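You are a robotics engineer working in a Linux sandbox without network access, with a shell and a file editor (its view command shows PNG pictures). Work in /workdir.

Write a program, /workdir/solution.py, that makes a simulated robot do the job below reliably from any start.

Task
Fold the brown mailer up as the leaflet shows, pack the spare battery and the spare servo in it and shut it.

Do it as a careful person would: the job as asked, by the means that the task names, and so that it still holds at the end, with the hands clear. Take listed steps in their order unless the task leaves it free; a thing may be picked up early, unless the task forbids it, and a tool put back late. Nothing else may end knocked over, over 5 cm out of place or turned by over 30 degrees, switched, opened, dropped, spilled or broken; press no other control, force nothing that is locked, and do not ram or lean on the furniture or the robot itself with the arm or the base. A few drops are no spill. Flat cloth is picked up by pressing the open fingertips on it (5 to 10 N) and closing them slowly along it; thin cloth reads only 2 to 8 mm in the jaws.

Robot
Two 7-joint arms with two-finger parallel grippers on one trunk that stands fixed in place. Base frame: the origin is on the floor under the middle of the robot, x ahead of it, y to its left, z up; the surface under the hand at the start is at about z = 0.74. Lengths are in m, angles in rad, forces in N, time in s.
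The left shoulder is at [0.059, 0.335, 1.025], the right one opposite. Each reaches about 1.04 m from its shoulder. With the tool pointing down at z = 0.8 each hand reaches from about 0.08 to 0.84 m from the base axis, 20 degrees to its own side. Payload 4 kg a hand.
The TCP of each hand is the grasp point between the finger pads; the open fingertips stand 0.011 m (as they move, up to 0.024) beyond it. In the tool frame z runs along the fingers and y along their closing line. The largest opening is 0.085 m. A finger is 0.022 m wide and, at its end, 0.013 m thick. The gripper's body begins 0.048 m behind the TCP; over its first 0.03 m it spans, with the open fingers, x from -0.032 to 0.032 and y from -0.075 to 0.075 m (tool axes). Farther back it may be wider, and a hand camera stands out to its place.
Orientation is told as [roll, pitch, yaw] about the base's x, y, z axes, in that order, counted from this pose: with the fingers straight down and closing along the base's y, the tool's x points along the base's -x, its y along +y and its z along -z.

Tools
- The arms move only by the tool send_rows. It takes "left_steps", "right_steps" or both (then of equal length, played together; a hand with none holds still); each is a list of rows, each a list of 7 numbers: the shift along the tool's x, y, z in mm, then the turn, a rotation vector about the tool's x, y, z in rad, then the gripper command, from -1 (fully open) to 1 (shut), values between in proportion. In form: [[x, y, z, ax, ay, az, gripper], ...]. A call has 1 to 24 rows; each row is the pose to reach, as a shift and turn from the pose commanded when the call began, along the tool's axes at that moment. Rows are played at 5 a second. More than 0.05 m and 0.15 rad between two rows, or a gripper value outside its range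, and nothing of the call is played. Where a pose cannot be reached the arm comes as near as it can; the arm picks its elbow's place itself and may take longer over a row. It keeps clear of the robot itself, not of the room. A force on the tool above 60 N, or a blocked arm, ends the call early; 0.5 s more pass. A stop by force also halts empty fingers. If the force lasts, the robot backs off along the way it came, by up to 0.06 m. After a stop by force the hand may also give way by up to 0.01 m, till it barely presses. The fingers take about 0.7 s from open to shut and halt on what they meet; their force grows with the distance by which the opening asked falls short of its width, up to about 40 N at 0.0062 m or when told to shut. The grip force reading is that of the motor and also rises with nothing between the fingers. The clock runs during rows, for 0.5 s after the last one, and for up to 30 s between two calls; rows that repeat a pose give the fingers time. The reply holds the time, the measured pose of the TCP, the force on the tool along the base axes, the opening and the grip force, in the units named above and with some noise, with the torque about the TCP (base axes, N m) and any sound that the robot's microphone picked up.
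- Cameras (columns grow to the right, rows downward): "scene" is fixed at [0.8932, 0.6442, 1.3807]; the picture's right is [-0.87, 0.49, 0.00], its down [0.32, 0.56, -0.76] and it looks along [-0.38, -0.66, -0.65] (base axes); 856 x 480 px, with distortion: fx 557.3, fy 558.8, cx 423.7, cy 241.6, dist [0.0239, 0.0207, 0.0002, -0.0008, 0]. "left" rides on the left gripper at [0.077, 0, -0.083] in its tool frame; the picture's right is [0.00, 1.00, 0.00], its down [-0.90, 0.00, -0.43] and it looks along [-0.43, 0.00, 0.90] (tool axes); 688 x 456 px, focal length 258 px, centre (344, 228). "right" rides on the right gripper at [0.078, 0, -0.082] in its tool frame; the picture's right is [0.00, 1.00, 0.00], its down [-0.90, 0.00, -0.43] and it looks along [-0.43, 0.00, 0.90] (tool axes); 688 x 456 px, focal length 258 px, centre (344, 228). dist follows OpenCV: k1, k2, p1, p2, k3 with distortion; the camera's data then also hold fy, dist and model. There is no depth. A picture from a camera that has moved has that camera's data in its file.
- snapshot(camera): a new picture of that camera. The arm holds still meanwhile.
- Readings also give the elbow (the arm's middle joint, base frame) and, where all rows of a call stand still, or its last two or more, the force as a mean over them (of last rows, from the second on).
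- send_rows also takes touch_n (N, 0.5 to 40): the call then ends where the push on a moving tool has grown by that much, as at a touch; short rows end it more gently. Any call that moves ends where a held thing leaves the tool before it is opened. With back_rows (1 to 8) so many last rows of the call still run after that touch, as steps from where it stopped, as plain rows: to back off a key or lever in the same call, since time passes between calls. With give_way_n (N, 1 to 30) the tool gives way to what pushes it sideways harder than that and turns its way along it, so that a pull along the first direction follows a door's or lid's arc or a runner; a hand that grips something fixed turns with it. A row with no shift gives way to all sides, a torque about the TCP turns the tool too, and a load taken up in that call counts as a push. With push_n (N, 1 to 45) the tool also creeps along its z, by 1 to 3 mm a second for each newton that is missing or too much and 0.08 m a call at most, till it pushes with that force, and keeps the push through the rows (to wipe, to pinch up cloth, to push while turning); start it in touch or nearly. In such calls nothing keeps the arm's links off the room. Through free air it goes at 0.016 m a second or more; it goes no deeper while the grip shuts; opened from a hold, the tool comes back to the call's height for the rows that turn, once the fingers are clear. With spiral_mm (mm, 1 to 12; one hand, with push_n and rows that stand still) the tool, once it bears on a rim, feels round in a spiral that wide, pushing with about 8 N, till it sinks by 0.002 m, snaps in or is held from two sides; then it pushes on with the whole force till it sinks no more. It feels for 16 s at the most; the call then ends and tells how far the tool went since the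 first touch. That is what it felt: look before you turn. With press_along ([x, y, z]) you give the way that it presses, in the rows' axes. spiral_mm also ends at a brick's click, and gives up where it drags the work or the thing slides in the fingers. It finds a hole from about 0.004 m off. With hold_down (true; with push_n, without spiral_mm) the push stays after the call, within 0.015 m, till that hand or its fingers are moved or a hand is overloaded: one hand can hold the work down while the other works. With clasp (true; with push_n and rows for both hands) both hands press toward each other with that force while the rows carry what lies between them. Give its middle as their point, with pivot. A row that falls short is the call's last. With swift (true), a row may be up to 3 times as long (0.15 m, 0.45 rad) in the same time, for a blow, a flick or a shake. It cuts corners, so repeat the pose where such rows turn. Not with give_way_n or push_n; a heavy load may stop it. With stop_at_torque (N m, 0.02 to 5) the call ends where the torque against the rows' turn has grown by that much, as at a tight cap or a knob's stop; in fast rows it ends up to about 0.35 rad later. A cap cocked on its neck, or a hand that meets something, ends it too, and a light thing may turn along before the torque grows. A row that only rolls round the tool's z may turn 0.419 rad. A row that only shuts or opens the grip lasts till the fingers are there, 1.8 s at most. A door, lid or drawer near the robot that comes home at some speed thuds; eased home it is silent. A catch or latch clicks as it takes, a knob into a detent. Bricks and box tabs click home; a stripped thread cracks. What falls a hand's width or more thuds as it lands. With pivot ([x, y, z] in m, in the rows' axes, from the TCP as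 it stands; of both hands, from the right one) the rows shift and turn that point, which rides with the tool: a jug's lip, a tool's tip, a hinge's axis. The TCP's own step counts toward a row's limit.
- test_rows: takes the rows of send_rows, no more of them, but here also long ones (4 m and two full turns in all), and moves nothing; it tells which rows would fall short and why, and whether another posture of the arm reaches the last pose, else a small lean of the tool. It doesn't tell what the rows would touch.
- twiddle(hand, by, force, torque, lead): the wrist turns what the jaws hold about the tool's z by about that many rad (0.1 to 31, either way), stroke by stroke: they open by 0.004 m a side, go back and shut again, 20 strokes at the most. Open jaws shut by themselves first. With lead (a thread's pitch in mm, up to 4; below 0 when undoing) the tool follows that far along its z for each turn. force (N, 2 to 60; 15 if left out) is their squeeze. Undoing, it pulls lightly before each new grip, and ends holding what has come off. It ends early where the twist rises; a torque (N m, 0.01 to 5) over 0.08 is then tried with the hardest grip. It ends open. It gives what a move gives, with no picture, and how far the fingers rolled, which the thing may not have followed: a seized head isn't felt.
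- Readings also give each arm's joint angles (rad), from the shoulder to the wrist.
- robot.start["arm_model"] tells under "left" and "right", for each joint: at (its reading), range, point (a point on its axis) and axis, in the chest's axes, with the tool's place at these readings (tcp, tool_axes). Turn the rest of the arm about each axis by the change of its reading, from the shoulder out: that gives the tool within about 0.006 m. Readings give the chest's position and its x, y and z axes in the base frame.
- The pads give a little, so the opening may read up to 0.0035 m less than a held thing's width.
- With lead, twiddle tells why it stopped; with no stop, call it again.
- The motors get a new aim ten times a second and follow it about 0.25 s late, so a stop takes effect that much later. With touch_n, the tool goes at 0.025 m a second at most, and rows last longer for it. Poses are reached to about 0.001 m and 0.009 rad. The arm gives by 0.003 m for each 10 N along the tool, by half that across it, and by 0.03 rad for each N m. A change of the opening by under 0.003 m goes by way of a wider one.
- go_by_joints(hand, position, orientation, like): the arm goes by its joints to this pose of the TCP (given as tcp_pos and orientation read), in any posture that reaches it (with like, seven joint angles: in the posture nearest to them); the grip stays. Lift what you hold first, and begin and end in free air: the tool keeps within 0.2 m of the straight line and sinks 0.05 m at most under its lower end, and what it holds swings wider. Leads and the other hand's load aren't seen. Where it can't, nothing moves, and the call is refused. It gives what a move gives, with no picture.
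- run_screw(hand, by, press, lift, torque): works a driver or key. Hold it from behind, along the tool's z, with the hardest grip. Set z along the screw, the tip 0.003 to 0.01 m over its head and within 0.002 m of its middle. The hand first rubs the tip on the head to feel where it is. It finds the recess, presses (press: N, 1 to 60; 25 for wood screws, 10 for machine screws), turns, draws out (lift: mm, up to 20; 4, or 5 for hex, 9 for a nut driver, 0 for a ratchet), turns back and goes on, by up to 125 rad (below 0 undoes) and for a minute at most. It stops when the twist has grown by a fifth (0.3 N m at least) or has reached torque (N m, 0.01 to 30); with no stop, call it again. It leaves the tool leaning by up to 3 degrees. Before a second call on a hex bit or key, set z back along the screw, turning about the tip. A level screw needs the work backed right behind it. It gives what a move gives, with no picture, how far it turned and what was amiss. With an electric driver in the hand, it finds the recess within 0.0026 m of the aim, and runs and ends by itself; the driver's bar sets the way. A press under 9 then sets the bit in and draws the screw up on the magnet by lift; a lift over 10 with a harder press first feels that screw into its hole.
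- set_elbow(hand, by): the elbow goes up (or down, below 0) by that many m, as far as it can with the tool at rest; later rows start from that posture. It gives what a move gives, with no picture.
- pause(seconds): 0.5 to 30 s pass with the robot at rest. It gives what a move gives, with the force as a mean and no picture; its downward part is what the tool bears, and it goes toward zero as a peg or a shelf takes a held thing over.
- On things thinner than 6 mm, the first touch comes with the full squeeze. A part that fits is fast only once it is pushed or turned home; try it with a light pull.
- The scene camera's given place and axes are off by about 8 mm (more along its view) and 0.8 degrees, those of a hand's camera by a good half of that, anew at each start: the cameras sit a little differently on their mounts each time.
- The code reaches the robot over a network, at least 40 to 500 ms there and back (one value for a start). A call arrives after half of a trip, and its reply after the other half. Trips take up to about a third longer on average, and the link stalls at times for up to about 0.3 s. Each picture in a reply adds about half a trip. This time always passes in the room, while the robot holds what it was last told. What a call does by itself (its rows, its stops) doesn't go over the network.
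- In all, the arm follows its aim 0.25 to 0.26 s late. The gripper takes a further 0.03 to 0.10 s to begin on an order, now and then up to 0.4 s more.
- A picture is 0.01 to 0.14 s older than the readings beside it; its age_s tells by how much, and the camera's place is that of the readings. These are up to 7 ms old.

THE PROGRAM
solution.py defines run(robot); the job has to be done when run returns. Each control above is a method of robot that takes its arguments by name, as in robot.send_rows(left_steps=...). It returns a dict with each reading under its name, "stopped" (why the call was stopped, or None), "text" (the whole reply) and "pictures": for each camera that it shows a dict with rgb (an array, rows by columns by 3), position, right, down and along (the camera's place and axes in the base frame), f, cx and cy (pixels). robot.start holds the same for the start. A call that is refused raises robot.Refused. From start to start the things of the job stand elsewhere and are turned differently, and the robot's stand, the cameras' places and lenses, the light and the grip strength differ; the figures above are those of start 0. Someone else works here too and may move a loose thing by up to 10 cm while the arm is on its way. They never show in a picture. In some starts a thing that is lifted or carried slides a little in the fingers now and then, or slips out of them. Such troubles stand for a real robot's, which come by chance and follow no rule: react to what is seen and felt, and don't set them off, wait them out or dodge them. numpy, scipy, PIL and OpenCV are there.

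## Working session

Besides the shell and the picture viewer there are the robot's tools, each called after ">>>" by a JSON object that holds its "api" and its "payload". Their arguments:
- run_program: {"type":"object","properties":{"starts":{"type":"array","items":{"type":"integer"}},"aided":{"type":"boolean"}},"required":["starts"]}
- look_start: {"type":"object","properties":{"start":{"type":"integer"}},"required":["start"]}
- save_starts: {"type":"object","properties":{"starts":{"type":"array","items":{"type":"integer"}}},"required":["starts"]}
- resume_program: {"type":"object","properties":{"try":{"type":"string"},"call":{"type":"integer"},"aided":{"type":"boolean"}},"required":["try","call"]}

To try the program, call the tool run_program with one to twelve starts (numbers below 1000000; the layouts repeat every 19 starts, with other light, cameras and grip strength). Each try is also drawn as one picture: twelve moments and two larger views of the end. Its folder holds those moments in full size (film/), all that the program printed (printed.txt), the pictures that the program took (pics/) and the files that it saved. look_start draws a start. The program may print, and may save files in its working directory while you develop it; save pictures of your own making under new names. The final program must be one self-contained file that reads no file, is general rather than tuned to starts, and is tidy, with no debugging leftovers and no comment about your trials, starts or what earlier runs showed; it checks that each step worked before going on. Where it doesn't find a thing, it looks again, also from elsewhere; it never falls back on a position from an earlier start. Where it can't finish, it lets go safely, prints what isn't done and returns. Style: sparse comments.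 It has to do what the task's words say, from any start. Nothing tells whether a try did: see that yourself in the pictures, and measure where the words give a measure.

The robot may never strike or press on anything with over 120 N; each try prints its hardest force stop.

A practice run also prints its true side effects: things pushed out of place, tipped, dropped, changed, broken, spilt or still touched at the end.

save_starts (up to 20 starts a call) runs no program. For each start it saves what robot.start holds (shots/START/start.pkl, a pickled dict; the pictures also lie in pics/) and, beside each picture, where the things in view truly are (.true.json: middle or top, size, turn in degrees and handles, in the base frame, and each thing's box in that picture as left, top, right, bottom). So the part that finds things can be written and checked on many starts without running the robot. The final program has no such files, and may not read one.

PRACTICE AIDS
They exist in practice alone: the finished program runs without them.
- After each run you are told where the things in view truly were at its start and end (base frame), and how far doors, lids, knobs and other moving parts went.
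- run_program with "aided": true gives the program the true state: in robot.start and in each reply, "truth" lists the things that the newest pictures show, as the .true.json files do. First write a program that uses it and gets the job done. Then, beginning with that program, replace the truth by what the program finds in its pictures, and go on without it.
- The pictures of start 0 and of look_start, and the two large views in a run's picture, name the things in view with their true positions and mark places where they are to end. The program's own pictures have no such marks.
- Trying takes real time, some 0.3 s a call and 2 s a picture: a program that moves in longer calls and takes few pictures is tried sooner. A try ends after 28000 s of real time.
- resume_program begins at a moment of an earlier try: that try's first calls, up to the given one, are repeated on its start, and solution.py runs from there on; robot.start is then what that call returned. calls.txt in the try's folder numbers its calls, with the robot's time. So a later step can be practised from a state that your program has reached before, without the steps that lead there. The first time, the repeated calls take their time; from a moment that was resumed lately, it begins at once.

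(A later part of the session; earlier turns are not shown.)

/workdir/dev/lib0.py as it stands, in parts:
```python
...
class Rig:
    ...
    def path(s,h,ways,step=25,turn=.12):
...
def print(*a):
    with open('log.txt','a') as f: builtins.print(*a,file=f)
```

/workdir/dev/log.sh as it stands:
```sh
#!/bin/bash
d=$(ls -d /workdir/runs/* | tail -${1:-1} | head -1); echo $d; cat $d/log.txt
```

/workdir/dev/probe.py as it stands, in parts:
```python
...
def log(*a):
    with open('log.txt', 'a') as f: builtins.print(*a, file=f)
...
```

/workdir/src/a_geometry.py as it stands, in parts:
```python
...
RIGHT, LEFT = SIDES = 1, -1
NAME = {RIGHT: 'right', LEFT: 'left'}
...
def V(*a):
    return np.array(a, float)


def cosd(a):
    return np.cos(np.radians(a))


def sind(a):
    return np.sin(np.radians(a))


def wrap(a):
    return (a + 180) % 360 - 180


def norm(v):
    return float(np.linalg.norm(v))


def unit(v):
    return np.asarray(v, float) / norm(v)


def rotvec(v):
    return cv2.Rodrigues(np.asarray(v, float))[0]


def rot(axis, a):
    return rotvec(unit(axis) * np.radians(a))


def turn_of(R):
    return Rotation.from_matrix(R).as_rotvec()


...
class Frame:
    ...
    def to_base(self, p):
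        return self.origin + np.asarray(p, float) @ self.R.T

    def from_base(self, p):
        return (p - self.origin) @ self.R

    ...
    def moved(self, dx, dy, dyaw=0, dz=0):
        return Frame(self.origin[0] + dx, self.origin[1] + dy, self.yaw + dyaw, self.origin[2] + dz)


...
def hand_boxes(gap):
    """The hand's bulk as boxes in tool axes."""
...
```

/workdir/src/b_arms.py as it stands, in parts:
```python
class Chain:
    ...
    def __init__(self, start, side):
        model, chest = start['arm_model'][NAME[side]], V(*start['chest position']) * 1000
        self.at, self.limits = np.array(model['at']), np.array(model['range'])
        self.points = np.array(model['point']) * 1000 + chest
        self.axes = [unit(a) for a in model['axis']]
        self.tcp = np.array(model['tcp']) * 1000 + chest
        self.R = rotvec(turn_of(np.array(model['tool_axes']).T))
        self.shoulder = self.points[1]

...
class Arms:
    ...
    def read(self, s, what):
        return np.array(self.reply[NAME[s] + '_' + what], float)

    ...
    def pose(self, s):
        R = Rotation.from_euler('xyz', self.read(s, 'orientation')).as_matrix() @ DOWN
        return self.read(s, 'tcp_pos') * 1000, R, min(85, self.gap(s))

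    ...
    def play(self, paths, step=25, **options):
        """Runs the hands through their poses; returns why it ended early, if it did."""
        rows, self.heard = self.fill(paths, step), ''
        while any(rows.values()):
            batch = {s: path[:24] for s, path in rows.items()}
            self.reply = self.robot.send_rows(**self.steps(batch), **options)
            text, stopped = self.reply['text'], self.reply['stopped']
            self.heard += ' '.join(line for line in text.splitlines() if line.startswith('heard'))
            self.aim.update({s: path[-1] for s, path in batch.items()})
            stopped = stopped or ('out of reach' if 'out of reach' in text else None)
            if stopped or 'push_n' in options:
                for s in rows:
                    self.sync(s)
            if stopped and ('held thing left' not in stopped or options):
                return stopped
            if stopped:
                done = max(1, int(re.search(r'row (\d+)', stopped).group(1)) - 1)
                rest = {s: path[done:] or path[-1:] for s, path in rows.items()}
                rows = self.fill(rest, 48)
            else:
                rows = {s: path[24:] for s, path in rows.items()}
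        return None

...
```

View /workdir/tmp/a.png

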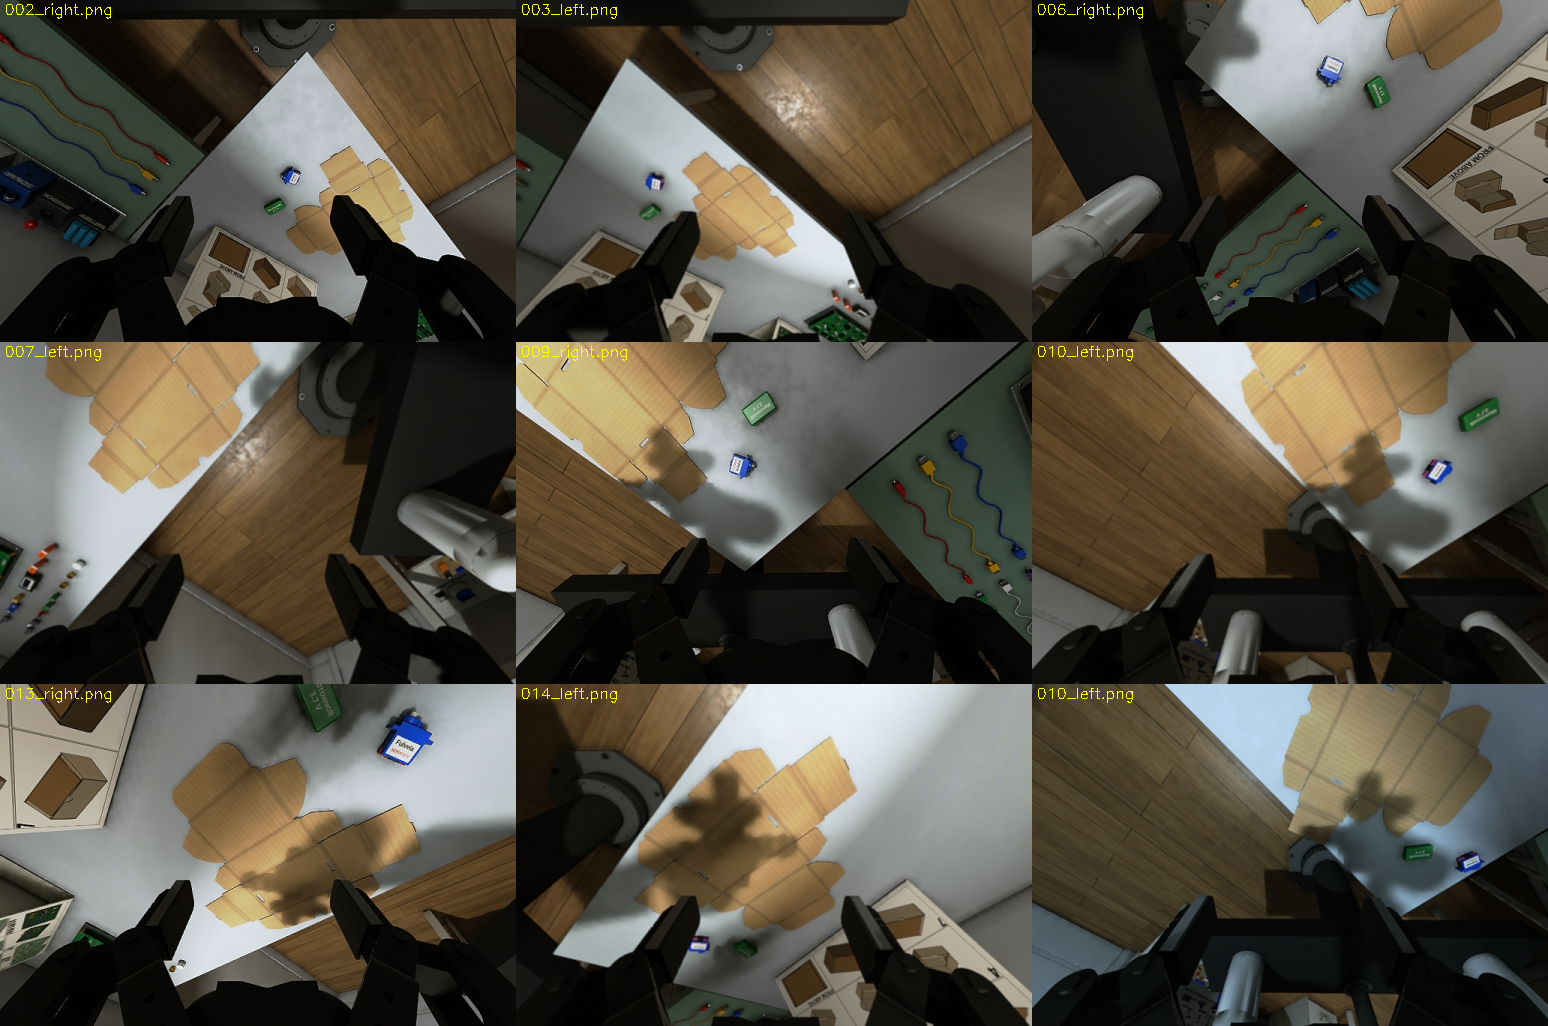

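```bash
cd /workdir && grep -A70 "^--- 14 " runs/056_start0/replies.txt | grep -v "^right\|^chest\|joint\|elbow\|torque\|orientation" | head -34; grep -h "touch\|pushes with\|ended" runs/0[0-5]*/replies.txt | grep -v "^---" | sed -E 's/[0-9.]+/N/g' | sort | uniq -c | sort -rn | head -8 | cut -c1-330
```

```text
--- 14  send_rows {'left_steps': 18, 'touch_n': 3}
clock: 18.9
left_tcp_pos: [0.5916, 0.1493, 0.7669]
left_ft_force: [-0.2, 1.3, 0.0]
left_finger_gap: 0.0002
left_grasp_force: 30.2
stopped in row 14 (left hand): the force on the tool changed by as much as was asked; the commanded pose now lies on the row's line, as far along as the tool got
--- 15  pause {'seconds': 0.5}
clock: 20.0
left_tcp_pos: [0.5916, 0.1493, 0.767]
left_ft_force: [0.2, 0.0, -0.2]
left_mean force: [-0.36, 0.24, 0.69]
left_finger_gap: 0.0002
left_grasp_force: 30.3
--- 16  send_rows {'left_steps': 1}
clock: 20.7
left_tcp_pos: [0.5911, 0.1498, 0.7822]
left_ft_force: [0.3, 0.5, -0.6]
left_finger_gap: 0.0002
left_grasp_force: 30.2
--- 17  send_rows {'left_steps': 18, 'touch_n': 3}
clock: 23.4
left_tcp_pos: [0.5914, 0.1489, 0.7669]
left_ft_force: [0.4, 0.1, -0.4]
```

```bash
cd /workdir && python3 - <<'EOF'
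s=open('src/b_arms.py').read()
s=s.replace("""            stopped = stopped or ('out of reach' if 'out of reach' in text else None)
""","""            stopped = stopped or next((why for why in ('out of reach', 'as much as was asked') if why in text), None)
""")
open('src/b_arms.py','w').write(s)
EOF
cat > src/c_blank.py <<'EOF'
def arc(x, y, radius, a, b):
    return [(x + radius * cosd(k), y + radius * sind(k)) for k in np.linspace(a, b, 5)]


def cut_panels():
    """name: (parent, point on the crease, its direction, outline) in the flat blank."""
    def both(half):
        return half + [(-x, y) for x, y in half[::-1]]

    panels = {'floor': (None, (0, 0), (1, 0), both([(78.3, -46.5), (78.3, 46.5)])),
              'front': ('floor', (0, -46.5), (-1, 0), both(arc(0, -98.5, 10, 90, 0) + [(75, -98.5), (75, -46.5)])),
              'back': ('floor', (0, 46.5), (1, 0), both([(75, 46.5), (75, 99.6)])),
              'lid': ('back', (0, 99.6), (1, 0), both([(67.3, 99.6), (67.3, 189.1)])),
              'tuck': ('lid', (0, 189.1), (1, 0), both([(62, 189.1)] + arc(40, 213.5, 22, 0, 90)))}
    ear = [(75, 49), (113, 49), (117, 53), (117, 81.5), (92, 96.5), (75, 97.5)]
    paired = {'front ear': ('front', 75, [(x, -y) for x, y in ear[::-1]]),
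              'back ear': ('back', 75, ear),
              'outer': ('floor', 78.3, [(78.3, -48), (131.3, -48), (131.3, 48), (78.3, 48)]),
              'top': ('outer', 131.3, [(131.3, -44), (138.2, -44), (138.2, 44), (131.3, 44)]),
              'inner': ('top', 138.2, [(138.2, -44), (189, -41), (189, -9), (191.5, -8), (191.5, 8), (189, 9),
                                       (189, 41), (138.2, 44)]),
              'wing': ('lid', 67.3, [(67.3, 102), (76, 104), (85, 109), (94, 117), (102, 127), (111.3, 143),
                                     (111.3, 167), (67.3, 182)])}
    for s, (name, (parent, x, outline)) in itertools.product(SIDES, paired.items()):
        panels[name, s] = ((parent, s) if parent in paired else parent, (s * x, 0), (0, -s),
                           [(s * a, b) for a, b in outline[::s]])
    return panels


class Blank:
    """The card as panels 3 mm thick, hinged at half their thickness."""
    PANELS = cut_panels()
    NAMES = list(PANELS)

    def __init__(self):
        self.label = np.full((1000, 1000), -1, 'i2')
        self.moves = np.eye(len(self.NAMES), dtype=bool)
        self.parent, rim = [], []
        for k, (parent, _, _, outline) in enumerate(self.PANELS.values()):
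            self.parent.append(self.NAMES.index(parent) if parent else 0)
            self.moves[k] |= self.moves[self.parent[k]]
            corners = np.array(outline)
            cv2.fillPoly(self.label, [np.round(corners * 2 + 500).astype('i4')], k)
            for a, b in zip(corners, np.roll(corners, -1, 0)):
                n = int(norm(b - a) / 5 + .3)
                rim += [(*(a + (b - a) * (i + .5) / n), 1.5, *unit(b - a), 0, k) for i in range(n)]
        rim = np.array(rim)
        self.points, self.along, self.owner = rim[:, :3], rim[:, 3:6], rim[:, 6].astype(int)
        self.outward = np.cross(self.along, Z)
        self.pivots = np.array([(*p[1], 1.5) for p in self.PANELS.values()])
        self.axes = np.array([(*p[2], 0.) for p in self.PANELS.values()])

    def fold(self, angles):
        """Each panel's rotation and shift from its place in the flat blank."""
        R, t = [np.eye(3)], [np.zeros(3)]
        for k, name in enumerate(self.NAMES[1:], 1):
            up = self.parent[k]
            R.append(R[up] @ rotvec(self.axes[k] * np.radians(angles.get(name, 0))))
            t.append(R[up] @ self.pivots[k] + t[up] - R[k] @ self.pivots[k])
        return np.array(R), np.array(t)

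    def first_hit(self, R, t, eye, points):
        """Where the rays from the eye through the points meet card, as a share of the way to the points."""
        e = np.einsum('kj,kji->ki', eye - t, R)[:, None]
        d = (points - eye) @ R
        share = (1.5 - e[..., 2]) / np.where(abs(d[..., 2]) < 1e-6, 1e-6, d[..., 2])
        u, v = np.clip((e[..., :2] + share[..., None] * d[..., :2]) * 2 + 500.5, 0, 999).astype(int).transpose(2, 0, 1)
        hit = (self.label[v, u] == np.arange(len(R))[:, None]) & (share > 0)
        return np.where(hit, share, np.inf).min(0)

    def edges(self, angles, eye, only=None):
        """Panel edges in sight of the eye: points, outward directions, panels and whether no card is behind."""
        R, t = self.fold(angles)
        pick = np.ones(len(self.owner), bool) if only is None else self.moves[self.owner][:, only].any(1)
        owner = self.owner[pick]
        middle, along, outward = (np.einsum('nij,nj->ni', R[owner], v[pick]) for v in (self.points, self.along, self.outward))
        middle, normal = middle + t[owner], R[owner][:, :, 2]
        ray = middle - eye
        distance = np.linalg.norm(ray, axis=1)
        across = np.cross(ray, along)
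        length = np.linalg.norm(across, axis=1)
        across *= (np.sign((across * outward).sum(1)) / (length + 1e-9))[:, None]
        near, outer = -np.sign((ray * normal).sum(1)), np.sign((across * normal).sum(1))
        points = middle + normal * (1.5 * (near + RIM_SHARE * (outer - near)))[:, None]
        seen = (self.first_hit(R, t, eye, points) > 1 - 4 / distance) & (length > .3 * distance)
        beyond = np.min([self.first_hit(R, t, eye, points + across * (1.5 + distance * k)[:, None]) for k in (.008, .02)], 0)
        seen &= beyond > 1 + 4 / distance
        return points[seen], across[seen], owner[seen], np.isinf(beyond[seen])

    def levers(self, angles, points, owner, creases):
        """How the points move for a degree at each of these creases."""
        R, t = self.fold(angles)
        return [np.radians(np.cross(R[k] @ self.axes[k], points - R[k] @ self.pivots[k] - t[k]))
                * self.moves[owner, k][:, None] for k in creases]

    def footprint(self, angles):
        R, t = self.fold(angles)
        return np.einsum('nij,nj->ni', R[self.owner], self.points) + t[self.owner]


RIM_SHARE = .5
BLANK = Blank()


EOF
cat > src/d_sight.py <<'EOF'
def sample(image, uv):
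    uv = np.asarray(uv, 'f4')
    return cv2.remap(image, uv[..., 0], uv[..., 1], cv2.INTER_LINEAR, borderMode=cv2.BORDER_REPLICATE)


def blur(image, sigma):
    return cv2.GaussianBlur(image, (0, 0), sigma)


def warmth(rgb):
    return np.log((rgb[..., 0] + 5) / (rgb[..., 2] + 5))


class View:
    """A hand camera's picture. `mount` is that camera's shared correction: shift and turn in its own axes."""

    def __init__(self, picture, side, mount, hands):
        self.rgb = np.asarray(picture['rgb'], 'f4')
        self.side, self.mount = side, mount
        self.f, self.centre = picture['f'], V(picture['cx'], picture['cy']) - .5
        self.given = V(*picture['position']) * 1000, rotvec(turn_of(np.array([picture[k] for k in ('right', 'down', 'along')]).T))
        self.update()
        covered = np.zeros(self.rgb.shape[:2], 'u1')
        for p, R, gap in hands:
            for box in hand_boxes(gap) @ R.T + p:
                uv, depth = self.project(np.linspace(box[::2], box[1::2], 9).reshape(-1, 3))
                if (depth > 12).sum() > 2:
                    cv2.fillConvexPoly(covered, cv2.convexHull(np.round(uv[depth > 12]).astype('i4')), 1)
        covered[[0, -1]], covered[:, [0, -1]] = 1, 1
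        self.room = cv2.distanceTransform(1 - covered, cv2.DIST_L2, 3)

    def update(self):
        p, R = self.given
        self.eye, self.axes = p + R @ self.mount[:3], R @ rotvec(np.radians(self.mount[3:]))

    def project(self, points):
        q = (points - self.eye) @ self.axes
        return self.centre + self.f * q[..., :2] / np.maximum(q[..., 2:], 1), q[..., 2]

    def cast(self, uv, z):
        ray = np.c_[(uv - self.centre) / self.f, np.ones(len(uv))] @ self.axes.T
        return self.eye + ray * ((z - self.eye[2]) / ray[:, 2])[:, None]

    def from_above(self, grid):
        """The picture's colours at these points of the room, and where it shows them."""
        uv, depth = self.project(grid)
        return sample(self.rgb, uv), (sample(self.room, uv) > 4) & (depth > 20)

    def edges(self, frame, angles, only=None):
        points, across, owner, free = BLANK.edges(angles, frame.from_base(self.eye), only)
        if not len(points):
            return points, across, owner, free, np.zeros((0, 2)), np.zeros((0, 2))
        uv, depth = self.project(frame.to_base(points))
        normal = self.project(frame.to_base(points + across))[0] - uv
        normal /= np.linalg.norm(normal, axis=1)[:, None] + 1e-9
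        shown = (sample(self.room, uv[None])[0] > 5) & (depth > 25)
        return tuple(v[shown] for v in (points, across, owner, free, uv, normal))

    def find_outline(self, uv, normal, span):
        """How many pixels along its normal each point lies from a step out of card colour, and if there is one."""
        offsets = np.arange(-span - 3, span + 4)
        line = uv[:, None] + normal[:, None] * offsets[:, None]
        tangent = (normal[:, ::-1] * (1, -1))[:, None]
        rgb = np.mean([sample(self.rgb, line + tangent * k) for k in (-2, -1, 0, 1, 2)], 0)
        warm, n, rows = warmth(rgb), 2 * span + 1, np.arange(len(uv))
        step = sum(warm[:, k:k + n] - warm[:, 6 - k:6 - k + n] for k in range(3)) / 3
        step *= sample(self.room, line)[:, 3:-3] > 2
        best = (np.minimum(step, .5 + step / 5) * (1 - .4 * (offsets[3:-3] / span) ** 2)).argmax(1)
        near = rgb[rows[:, None], best[:, None] + np.arange(7)]
        card = near[..., 0] - near[..., 2] * (near[:, 5:, 0].sum(1) / (near[:, 5:, 2].sum(1) + 1))[:, None]
        fall = np.maximum(-np.diff(card), 0) ** 2 + 1e-6
        return best - span + fall @ (np.arange(6) - 2.5) / fall.sum(1), step[rows, best] > .25


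def fit(views, frame, angles, spread, spans=(14, 8, 5, 3, 3), calibrate=False):
    """Lays the model's outline on the pictures. `spread` tells how far each crease may be from its given angle.

    Returns the frame, the angles and the share of the outline that was found where the model has it.
    """
    creases = [BLANK.NAMES.index(name) for name in spread]
    mounts = {v.side: v.mount for v in views} if calibrate else {}
    prior = 1 / V(30, 30, 10, *spread.values(), *[5, 5, 5, .6, .6, .6] * len(mounts)) ** 2
    n, angles, share = 3 + len(creases), dict(angles), 0
    change = np.r_[np.zeros(n), np.ravel(list(mounts.values()))]
    for span in spans:
        rows, misses, total = [], [], 0
        for view in views:
            points, across, owner, free, uv, normal = view.edges(frame, angles)
            if not free.any():
                continue
            points, across, owner, uv, normal = (v[free] for v in (points, across, owner, uv, normal))
            miss, found = view.find_outline(uv, normal, span)
            world, out = frame.to_base(points), across @ frame.R.T
            J = np.zeros((len(points), len(prior)))
            J[:, :2] = out[:, :2]
            J[:, 2:n] = np.transpose([(lever * across).sum(1) for lever in
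                                      [np.radians(np.cross(Z, points))] + BLANK.levers(angles, points, owner, creases)])
            if calibrate:
                k = n + 6 * list(mounts).index(view.side)
                J[:, k:k + 6] = -np.c_[out @ view.axes, np.radians(np.cross(world - view.eye, out)) @ view.axes]
            rows.append((J * np.linalg.norm(view.project(world + out)[0] - uv, axis=1)[:, None])[found])
            misses.append(miss[found])
            total += len(points)
        if not total:
            break
        J, miss, step = np.vstack(rows), np.concatenate(misses), np.zeros(len(prior))
        for scale in span * V(1, .7, .5, .35, .25, .25):
            weight = .1 / (1 + ((miss - J @ step) / scale) ** 2) ** 2
            step = np.linalg.solve(J.T * weight @ J + np.diag(prior), J.T @ (weight * miss) - prior * change)
        change += step
        frame = frame.moved(*step[:3])
        angles.update({name: angles.get(name, 0) + d for name, d in zip(spread, step[3:])})
        for mount, d in zip(mounts.values(), step[n:].reshape(-1, 6)):
            mount += d
        for view in views:
            view.update()
        share = (abs(miss - J @ step) < 1.5).sum() / max(total, 60)
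    return frame, angles, share


def table_grid(z, cell):
    return np.stack([*np.meshgrid(np.arange(60., 1000, cell), np.arange(-560., 700, cell), indexing='ij'),
                     np.full((len(range(60, 1000, cell)), len(range(-560, 700, cell))), z)], -1)


def find_blank(views, z):
    """Searches the whole table for the flat blank's outline."""
    cell, half = 4, 64
    grid = table_grid(z, cell)
    slope, count = np.zeros((2, *grid.shape[:2]), 'f4'), 0
    for view in views:
        rgb, shown = view.from_above(grid)
        step = np.array(np.gradient(blur(warmth(rgb), 1.5)))
        slope += step / np.maximum(np.hypot(*step), .12) * cv2.erode(shown.astype('u1'), np.ones((5, 5)))
        count = count + shown
    slope /= np.maximum(count, 1)
    points, across, _, free = BLANK.edges({}, V(0, 50, 1e4))
    found = []
    for yaw in range(-180, 180, 4):
        R = rot(Z, yaw)
        i, j = np.round(points[free] @ R.T / cell + half).astype(int).T[:2]
        kernel = np.zeros((2, 2 * half + 1, 2 * half + 1), 'f4')
        kernel[:, i, j] = -(across[free] @ R.T).T[:2]
        score = sum(cv2.filter2D(s, -1, k, borderType=cv2.BORDER_CONSTANT) for s, k in zip(slope, kernel))
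        at = np.unravel_index(score.argmax(), score.shape)
        found.append((score[at] / free.sum(), *grid[at][:2], yaw))
    score, x, y, yaw = max(found)
    return Frame(x, y, yaw, z), score


EOF
cat > dev/off.py <<'EOF'
import glob,pickle,json,os,sys,time
for f in sorted(glob.glob('/workdir/src/*.py')): exec(compile(open(f).read(),f,'exec'))
np.set_printoptions(precision=1,suppress=True,linewidth=200)
def pose_of(reply,s):
    a=Arms.__new__(Arms); a.reply=reply; return a.pose(s)
def load(run):
    d=glob.glob('/workdir/runs/'+run)[0]; S=pickle.load(open(d+'/shots.pkl','rb')); fs=[f for f in sorted(glob.glob(d+'/pics/*.png'),key=lambda f:int(os.path.basename(f).split('_')[0])) if not os.path.basename(f).startswith('000')]
    for s,f in zip(S,fs[-len(S):]): s['file']=f; assert s['cam'] in f
    return S
def view_of(s,mounts):
    side=RIGHT if s['cam']=='right' else LEFT
    return View(dict(s['pic'],rgb=cv2.imread(s['file'])[...,::-1]),side,mounts[side],[pose_of(s['reply'],k) for k in SIDES])
def overlay(v,F,ang,k=1):
    im=cv2.resize(np.ascontiguousarray((255*(v.rgb[...,::-1]/255)**.8).astype('u1')),None,fx=k,fy=k); im[cv2.resize(v.room,None,fx=k,fy=k)==0,0]=120
    p,a,o,free,uv,n=v.edges(F,ang)
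    for q,f in zip(uv,free): cv2.circle(im,tuple(np.round((q+.5)*k-.5).astype(int)),1,(0,255,0) if f else (255,0,255),-1)
    return im
def sheet(ims,cols=3,size=(516,342)):
    ims=[cv2.resize(i,size,interpolation=cv2.INTER_AREA) for i in ims]
    while len(ims)%cols: ims.append(ims[0]*0)
    cv2.imwrite('/workdir/tmp/a.png',np.vstack([np.hstack(ims[i:i+cols]) for i in range(0,len(ims),cols)]))
def thing(T,n): return next((t for t in T if t['name']==n),None)
EOF
cat > tmp/v1.py <<'EOF'
exec(open('/workdir/dev/off.py').read())
for k in range(19):
    s=pickle.load(open(f'/workdir/shots/{k}/start.pkl','rb')); M={q:np.zeros(6) for q in SIDES}
    vs=[View(s['pictures'][NAME[q]],q,M[q],[pose_of(s,j) for j in SIDES]) for q in SIDES]
    t0=time.time(); F,sc=find_blank(vs,740); t1=time.time(); F2,_,sh=fit(vs,F,{},{},calibrate=True)
    m=[thing(json.load(open(f))['things'],'brown mailer') for f in glob.glob(f'/workdir/shots/{k}/pics/*.true.json')]; m=[x for x in m if x][0]
    print(k,'%.2f'%sc,F.origin[:2]-V(*m['centre'][:2])*1000,wrap(F.yaw-m['yaw']),'->',F2.origin[:2]-V(*m['centre'][:2])*1000,'%.1f'%wrap(F2.yaw-m['yaw']),'share %.2f'%sh,'%.1fs %.1fs'%(t1-t0,time.time()-t1))
ims=[]
for run in ('056_start0','056_start9'):
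    S=load(run); M={q:np.zeros(6) for q in SIDES}; vs=[view_of(s,M) for s in S]
    F,sc=find_blank(vs[:6],740); F,_,sh=fit(vs,F,{},{},(14,14,8,5,3,3,3),True); print(run,sc,F.origin,F.yaw,sh,M)
    for v in vs:
        G,_,sh=fit([v],F,{},{},(3,3)); print('   ',G.origin-F.origin,'%.2f %.2f'%(G.yaw-F.yaw,sh))
    ims+=[overlay(v,F,{}) for v in (vs[0],vs[6],vs[7])]
sheet(ims)
EOF
python3 tmp/v1.py
```

```text
0 0.38 [-3. -1.] -2.0 -> [-2.7  1.4] -0.4 share 0.98 1.7s 0.1s
1 0.30 [-3. -1.] -2.0 -> [ 0.1 -1.1] -0.6 share 0.99 1.7s 0.1s
2 0.23 [ 5. -1.] 1.0 -> [2.8 1.2] -0.7 share 0.99 1.8s 0.1s
3 0.52 [-1. -3.] 2.0 -> [0.6 0.3] 0.1 share 0.99 1.3s 0.1s
4 0.29 [1. 2.] 1.0 -> [-0.1 -0.7] 0.3 share 1.00 1.6s 0.1s
5 0.40 [0. 1.] 2.0 -> [-2.  -3.1] -0.2 share 0.94 1.2s 0.1s
6 0.36 [-2. -7.] 2.0 -> [-4.2 -0.4] 0.1 share 0.99 1.2s 0.1s
7 0.45 [ 4. -4.] 1.0 -> [-1.2 -2.2] -0.3 share 1.00 1.5s 0.1s
8 0.45 [ 1. 12.] -2.0 -> [-0.3  6.5] 0.1 share 0.98 1.6s 0.1s
9 0.38 [0. 3.] 0.0 -> [-0.2  0.1] -0.3 share 0.91 1.3s 0.1s
10 0.39 [4. 2.] -2.0 -> [ 1.1 -0.8] -0.4 share 1.00 1.2s 0.1s
11 0.49 [-4. -4.] 1.0 -> [-5.   2.2] -0.0 share 1.00 1.3s 0.1s
12 0.52 [4. 3.] 0.0 -> [1.6 3. ] 0.4 share 0.99 1.4s 0.1s
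13 0.31 [-2. -2.] -1.0 -> [-3.4  2. ] -0.5 share 0.98 1.4s 0.1s
14 0.37 [5. 4.] -2.0 -> [0.1 2.1] -0.5 share 0.99 1.4s 0.1s
15 0.44 [-3.  1.] -2.0 -> [-5.7  3.2] 0.2 share 0.99 1.6s 0.1s
16 0.48 [ 0. -1.] 1.0 -> [-2.   1.7] -0.3 share 1.00 1.3s 0.1s
17 0.53 [2. 0.] 0.0 -> [ 2.  -0.9] 0.5 share 0.98 1.2s 0.1s
18 0.42 [2. 2.] 0.0 -> [-0.2 -0.7] 0.3 share 0.95 1.6s 0.1s
056_start0 0.4118564712953376 [590.5 148.9 740. ] -142.4192788979957 0.9855926653569089 {1: array([-2.2,  5.2,  0.8, -0.6,  0.1,  0.1]), -1: array([ 2.5, -2. ,  2.9, -0.1, -0.2,  0. ])}
    [0.6 0.3 0. ] -0.05 0.96
    [ 0.2 -0.2  0. ] 0.03 0.98
    [0.5 0.3 0. ] -0.13 1.00
    [-0.1 -0.1  0. ] 0.17 0.99
    [-0.3 -0.1  0. ] -0.08 1.00
    [-0.1  0.   0. ] -0.02 0.99
    [ 0.1 -0.2  0. ] -0.07 0.98
    [-0.1  0.1  0. ] 0.05 0.99
056_start9 0.43369955039886104 [611.7 100.6 740. ] 155.6877726523531 0.9358490566037736 {1: array([ 0.9, -1.3,  2.8,  0.2, -0.4,  0.2]), -1: array([ 1.9, -1.9,  5.2,  0. , -0.4, -0.4])}
    [ 0.5 -0.3  0. ] -0.04 0.89
    [ 0.6 -0.1  0. ] -0.20 0.89
    [-0.3  0.3  0. ] 0.17 1.00
    [0.  0.2 0. ] -0.16 0.94
    [-0.2 -0.2  0. ] -0.05 0.89
    [-0.1 -0.1  0. ] 0.01 0.93
    [ 0.1 -0.1  0. ] 0.08 0.97
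    [-0.2  0.4  0. ] 0.05 0.98
```

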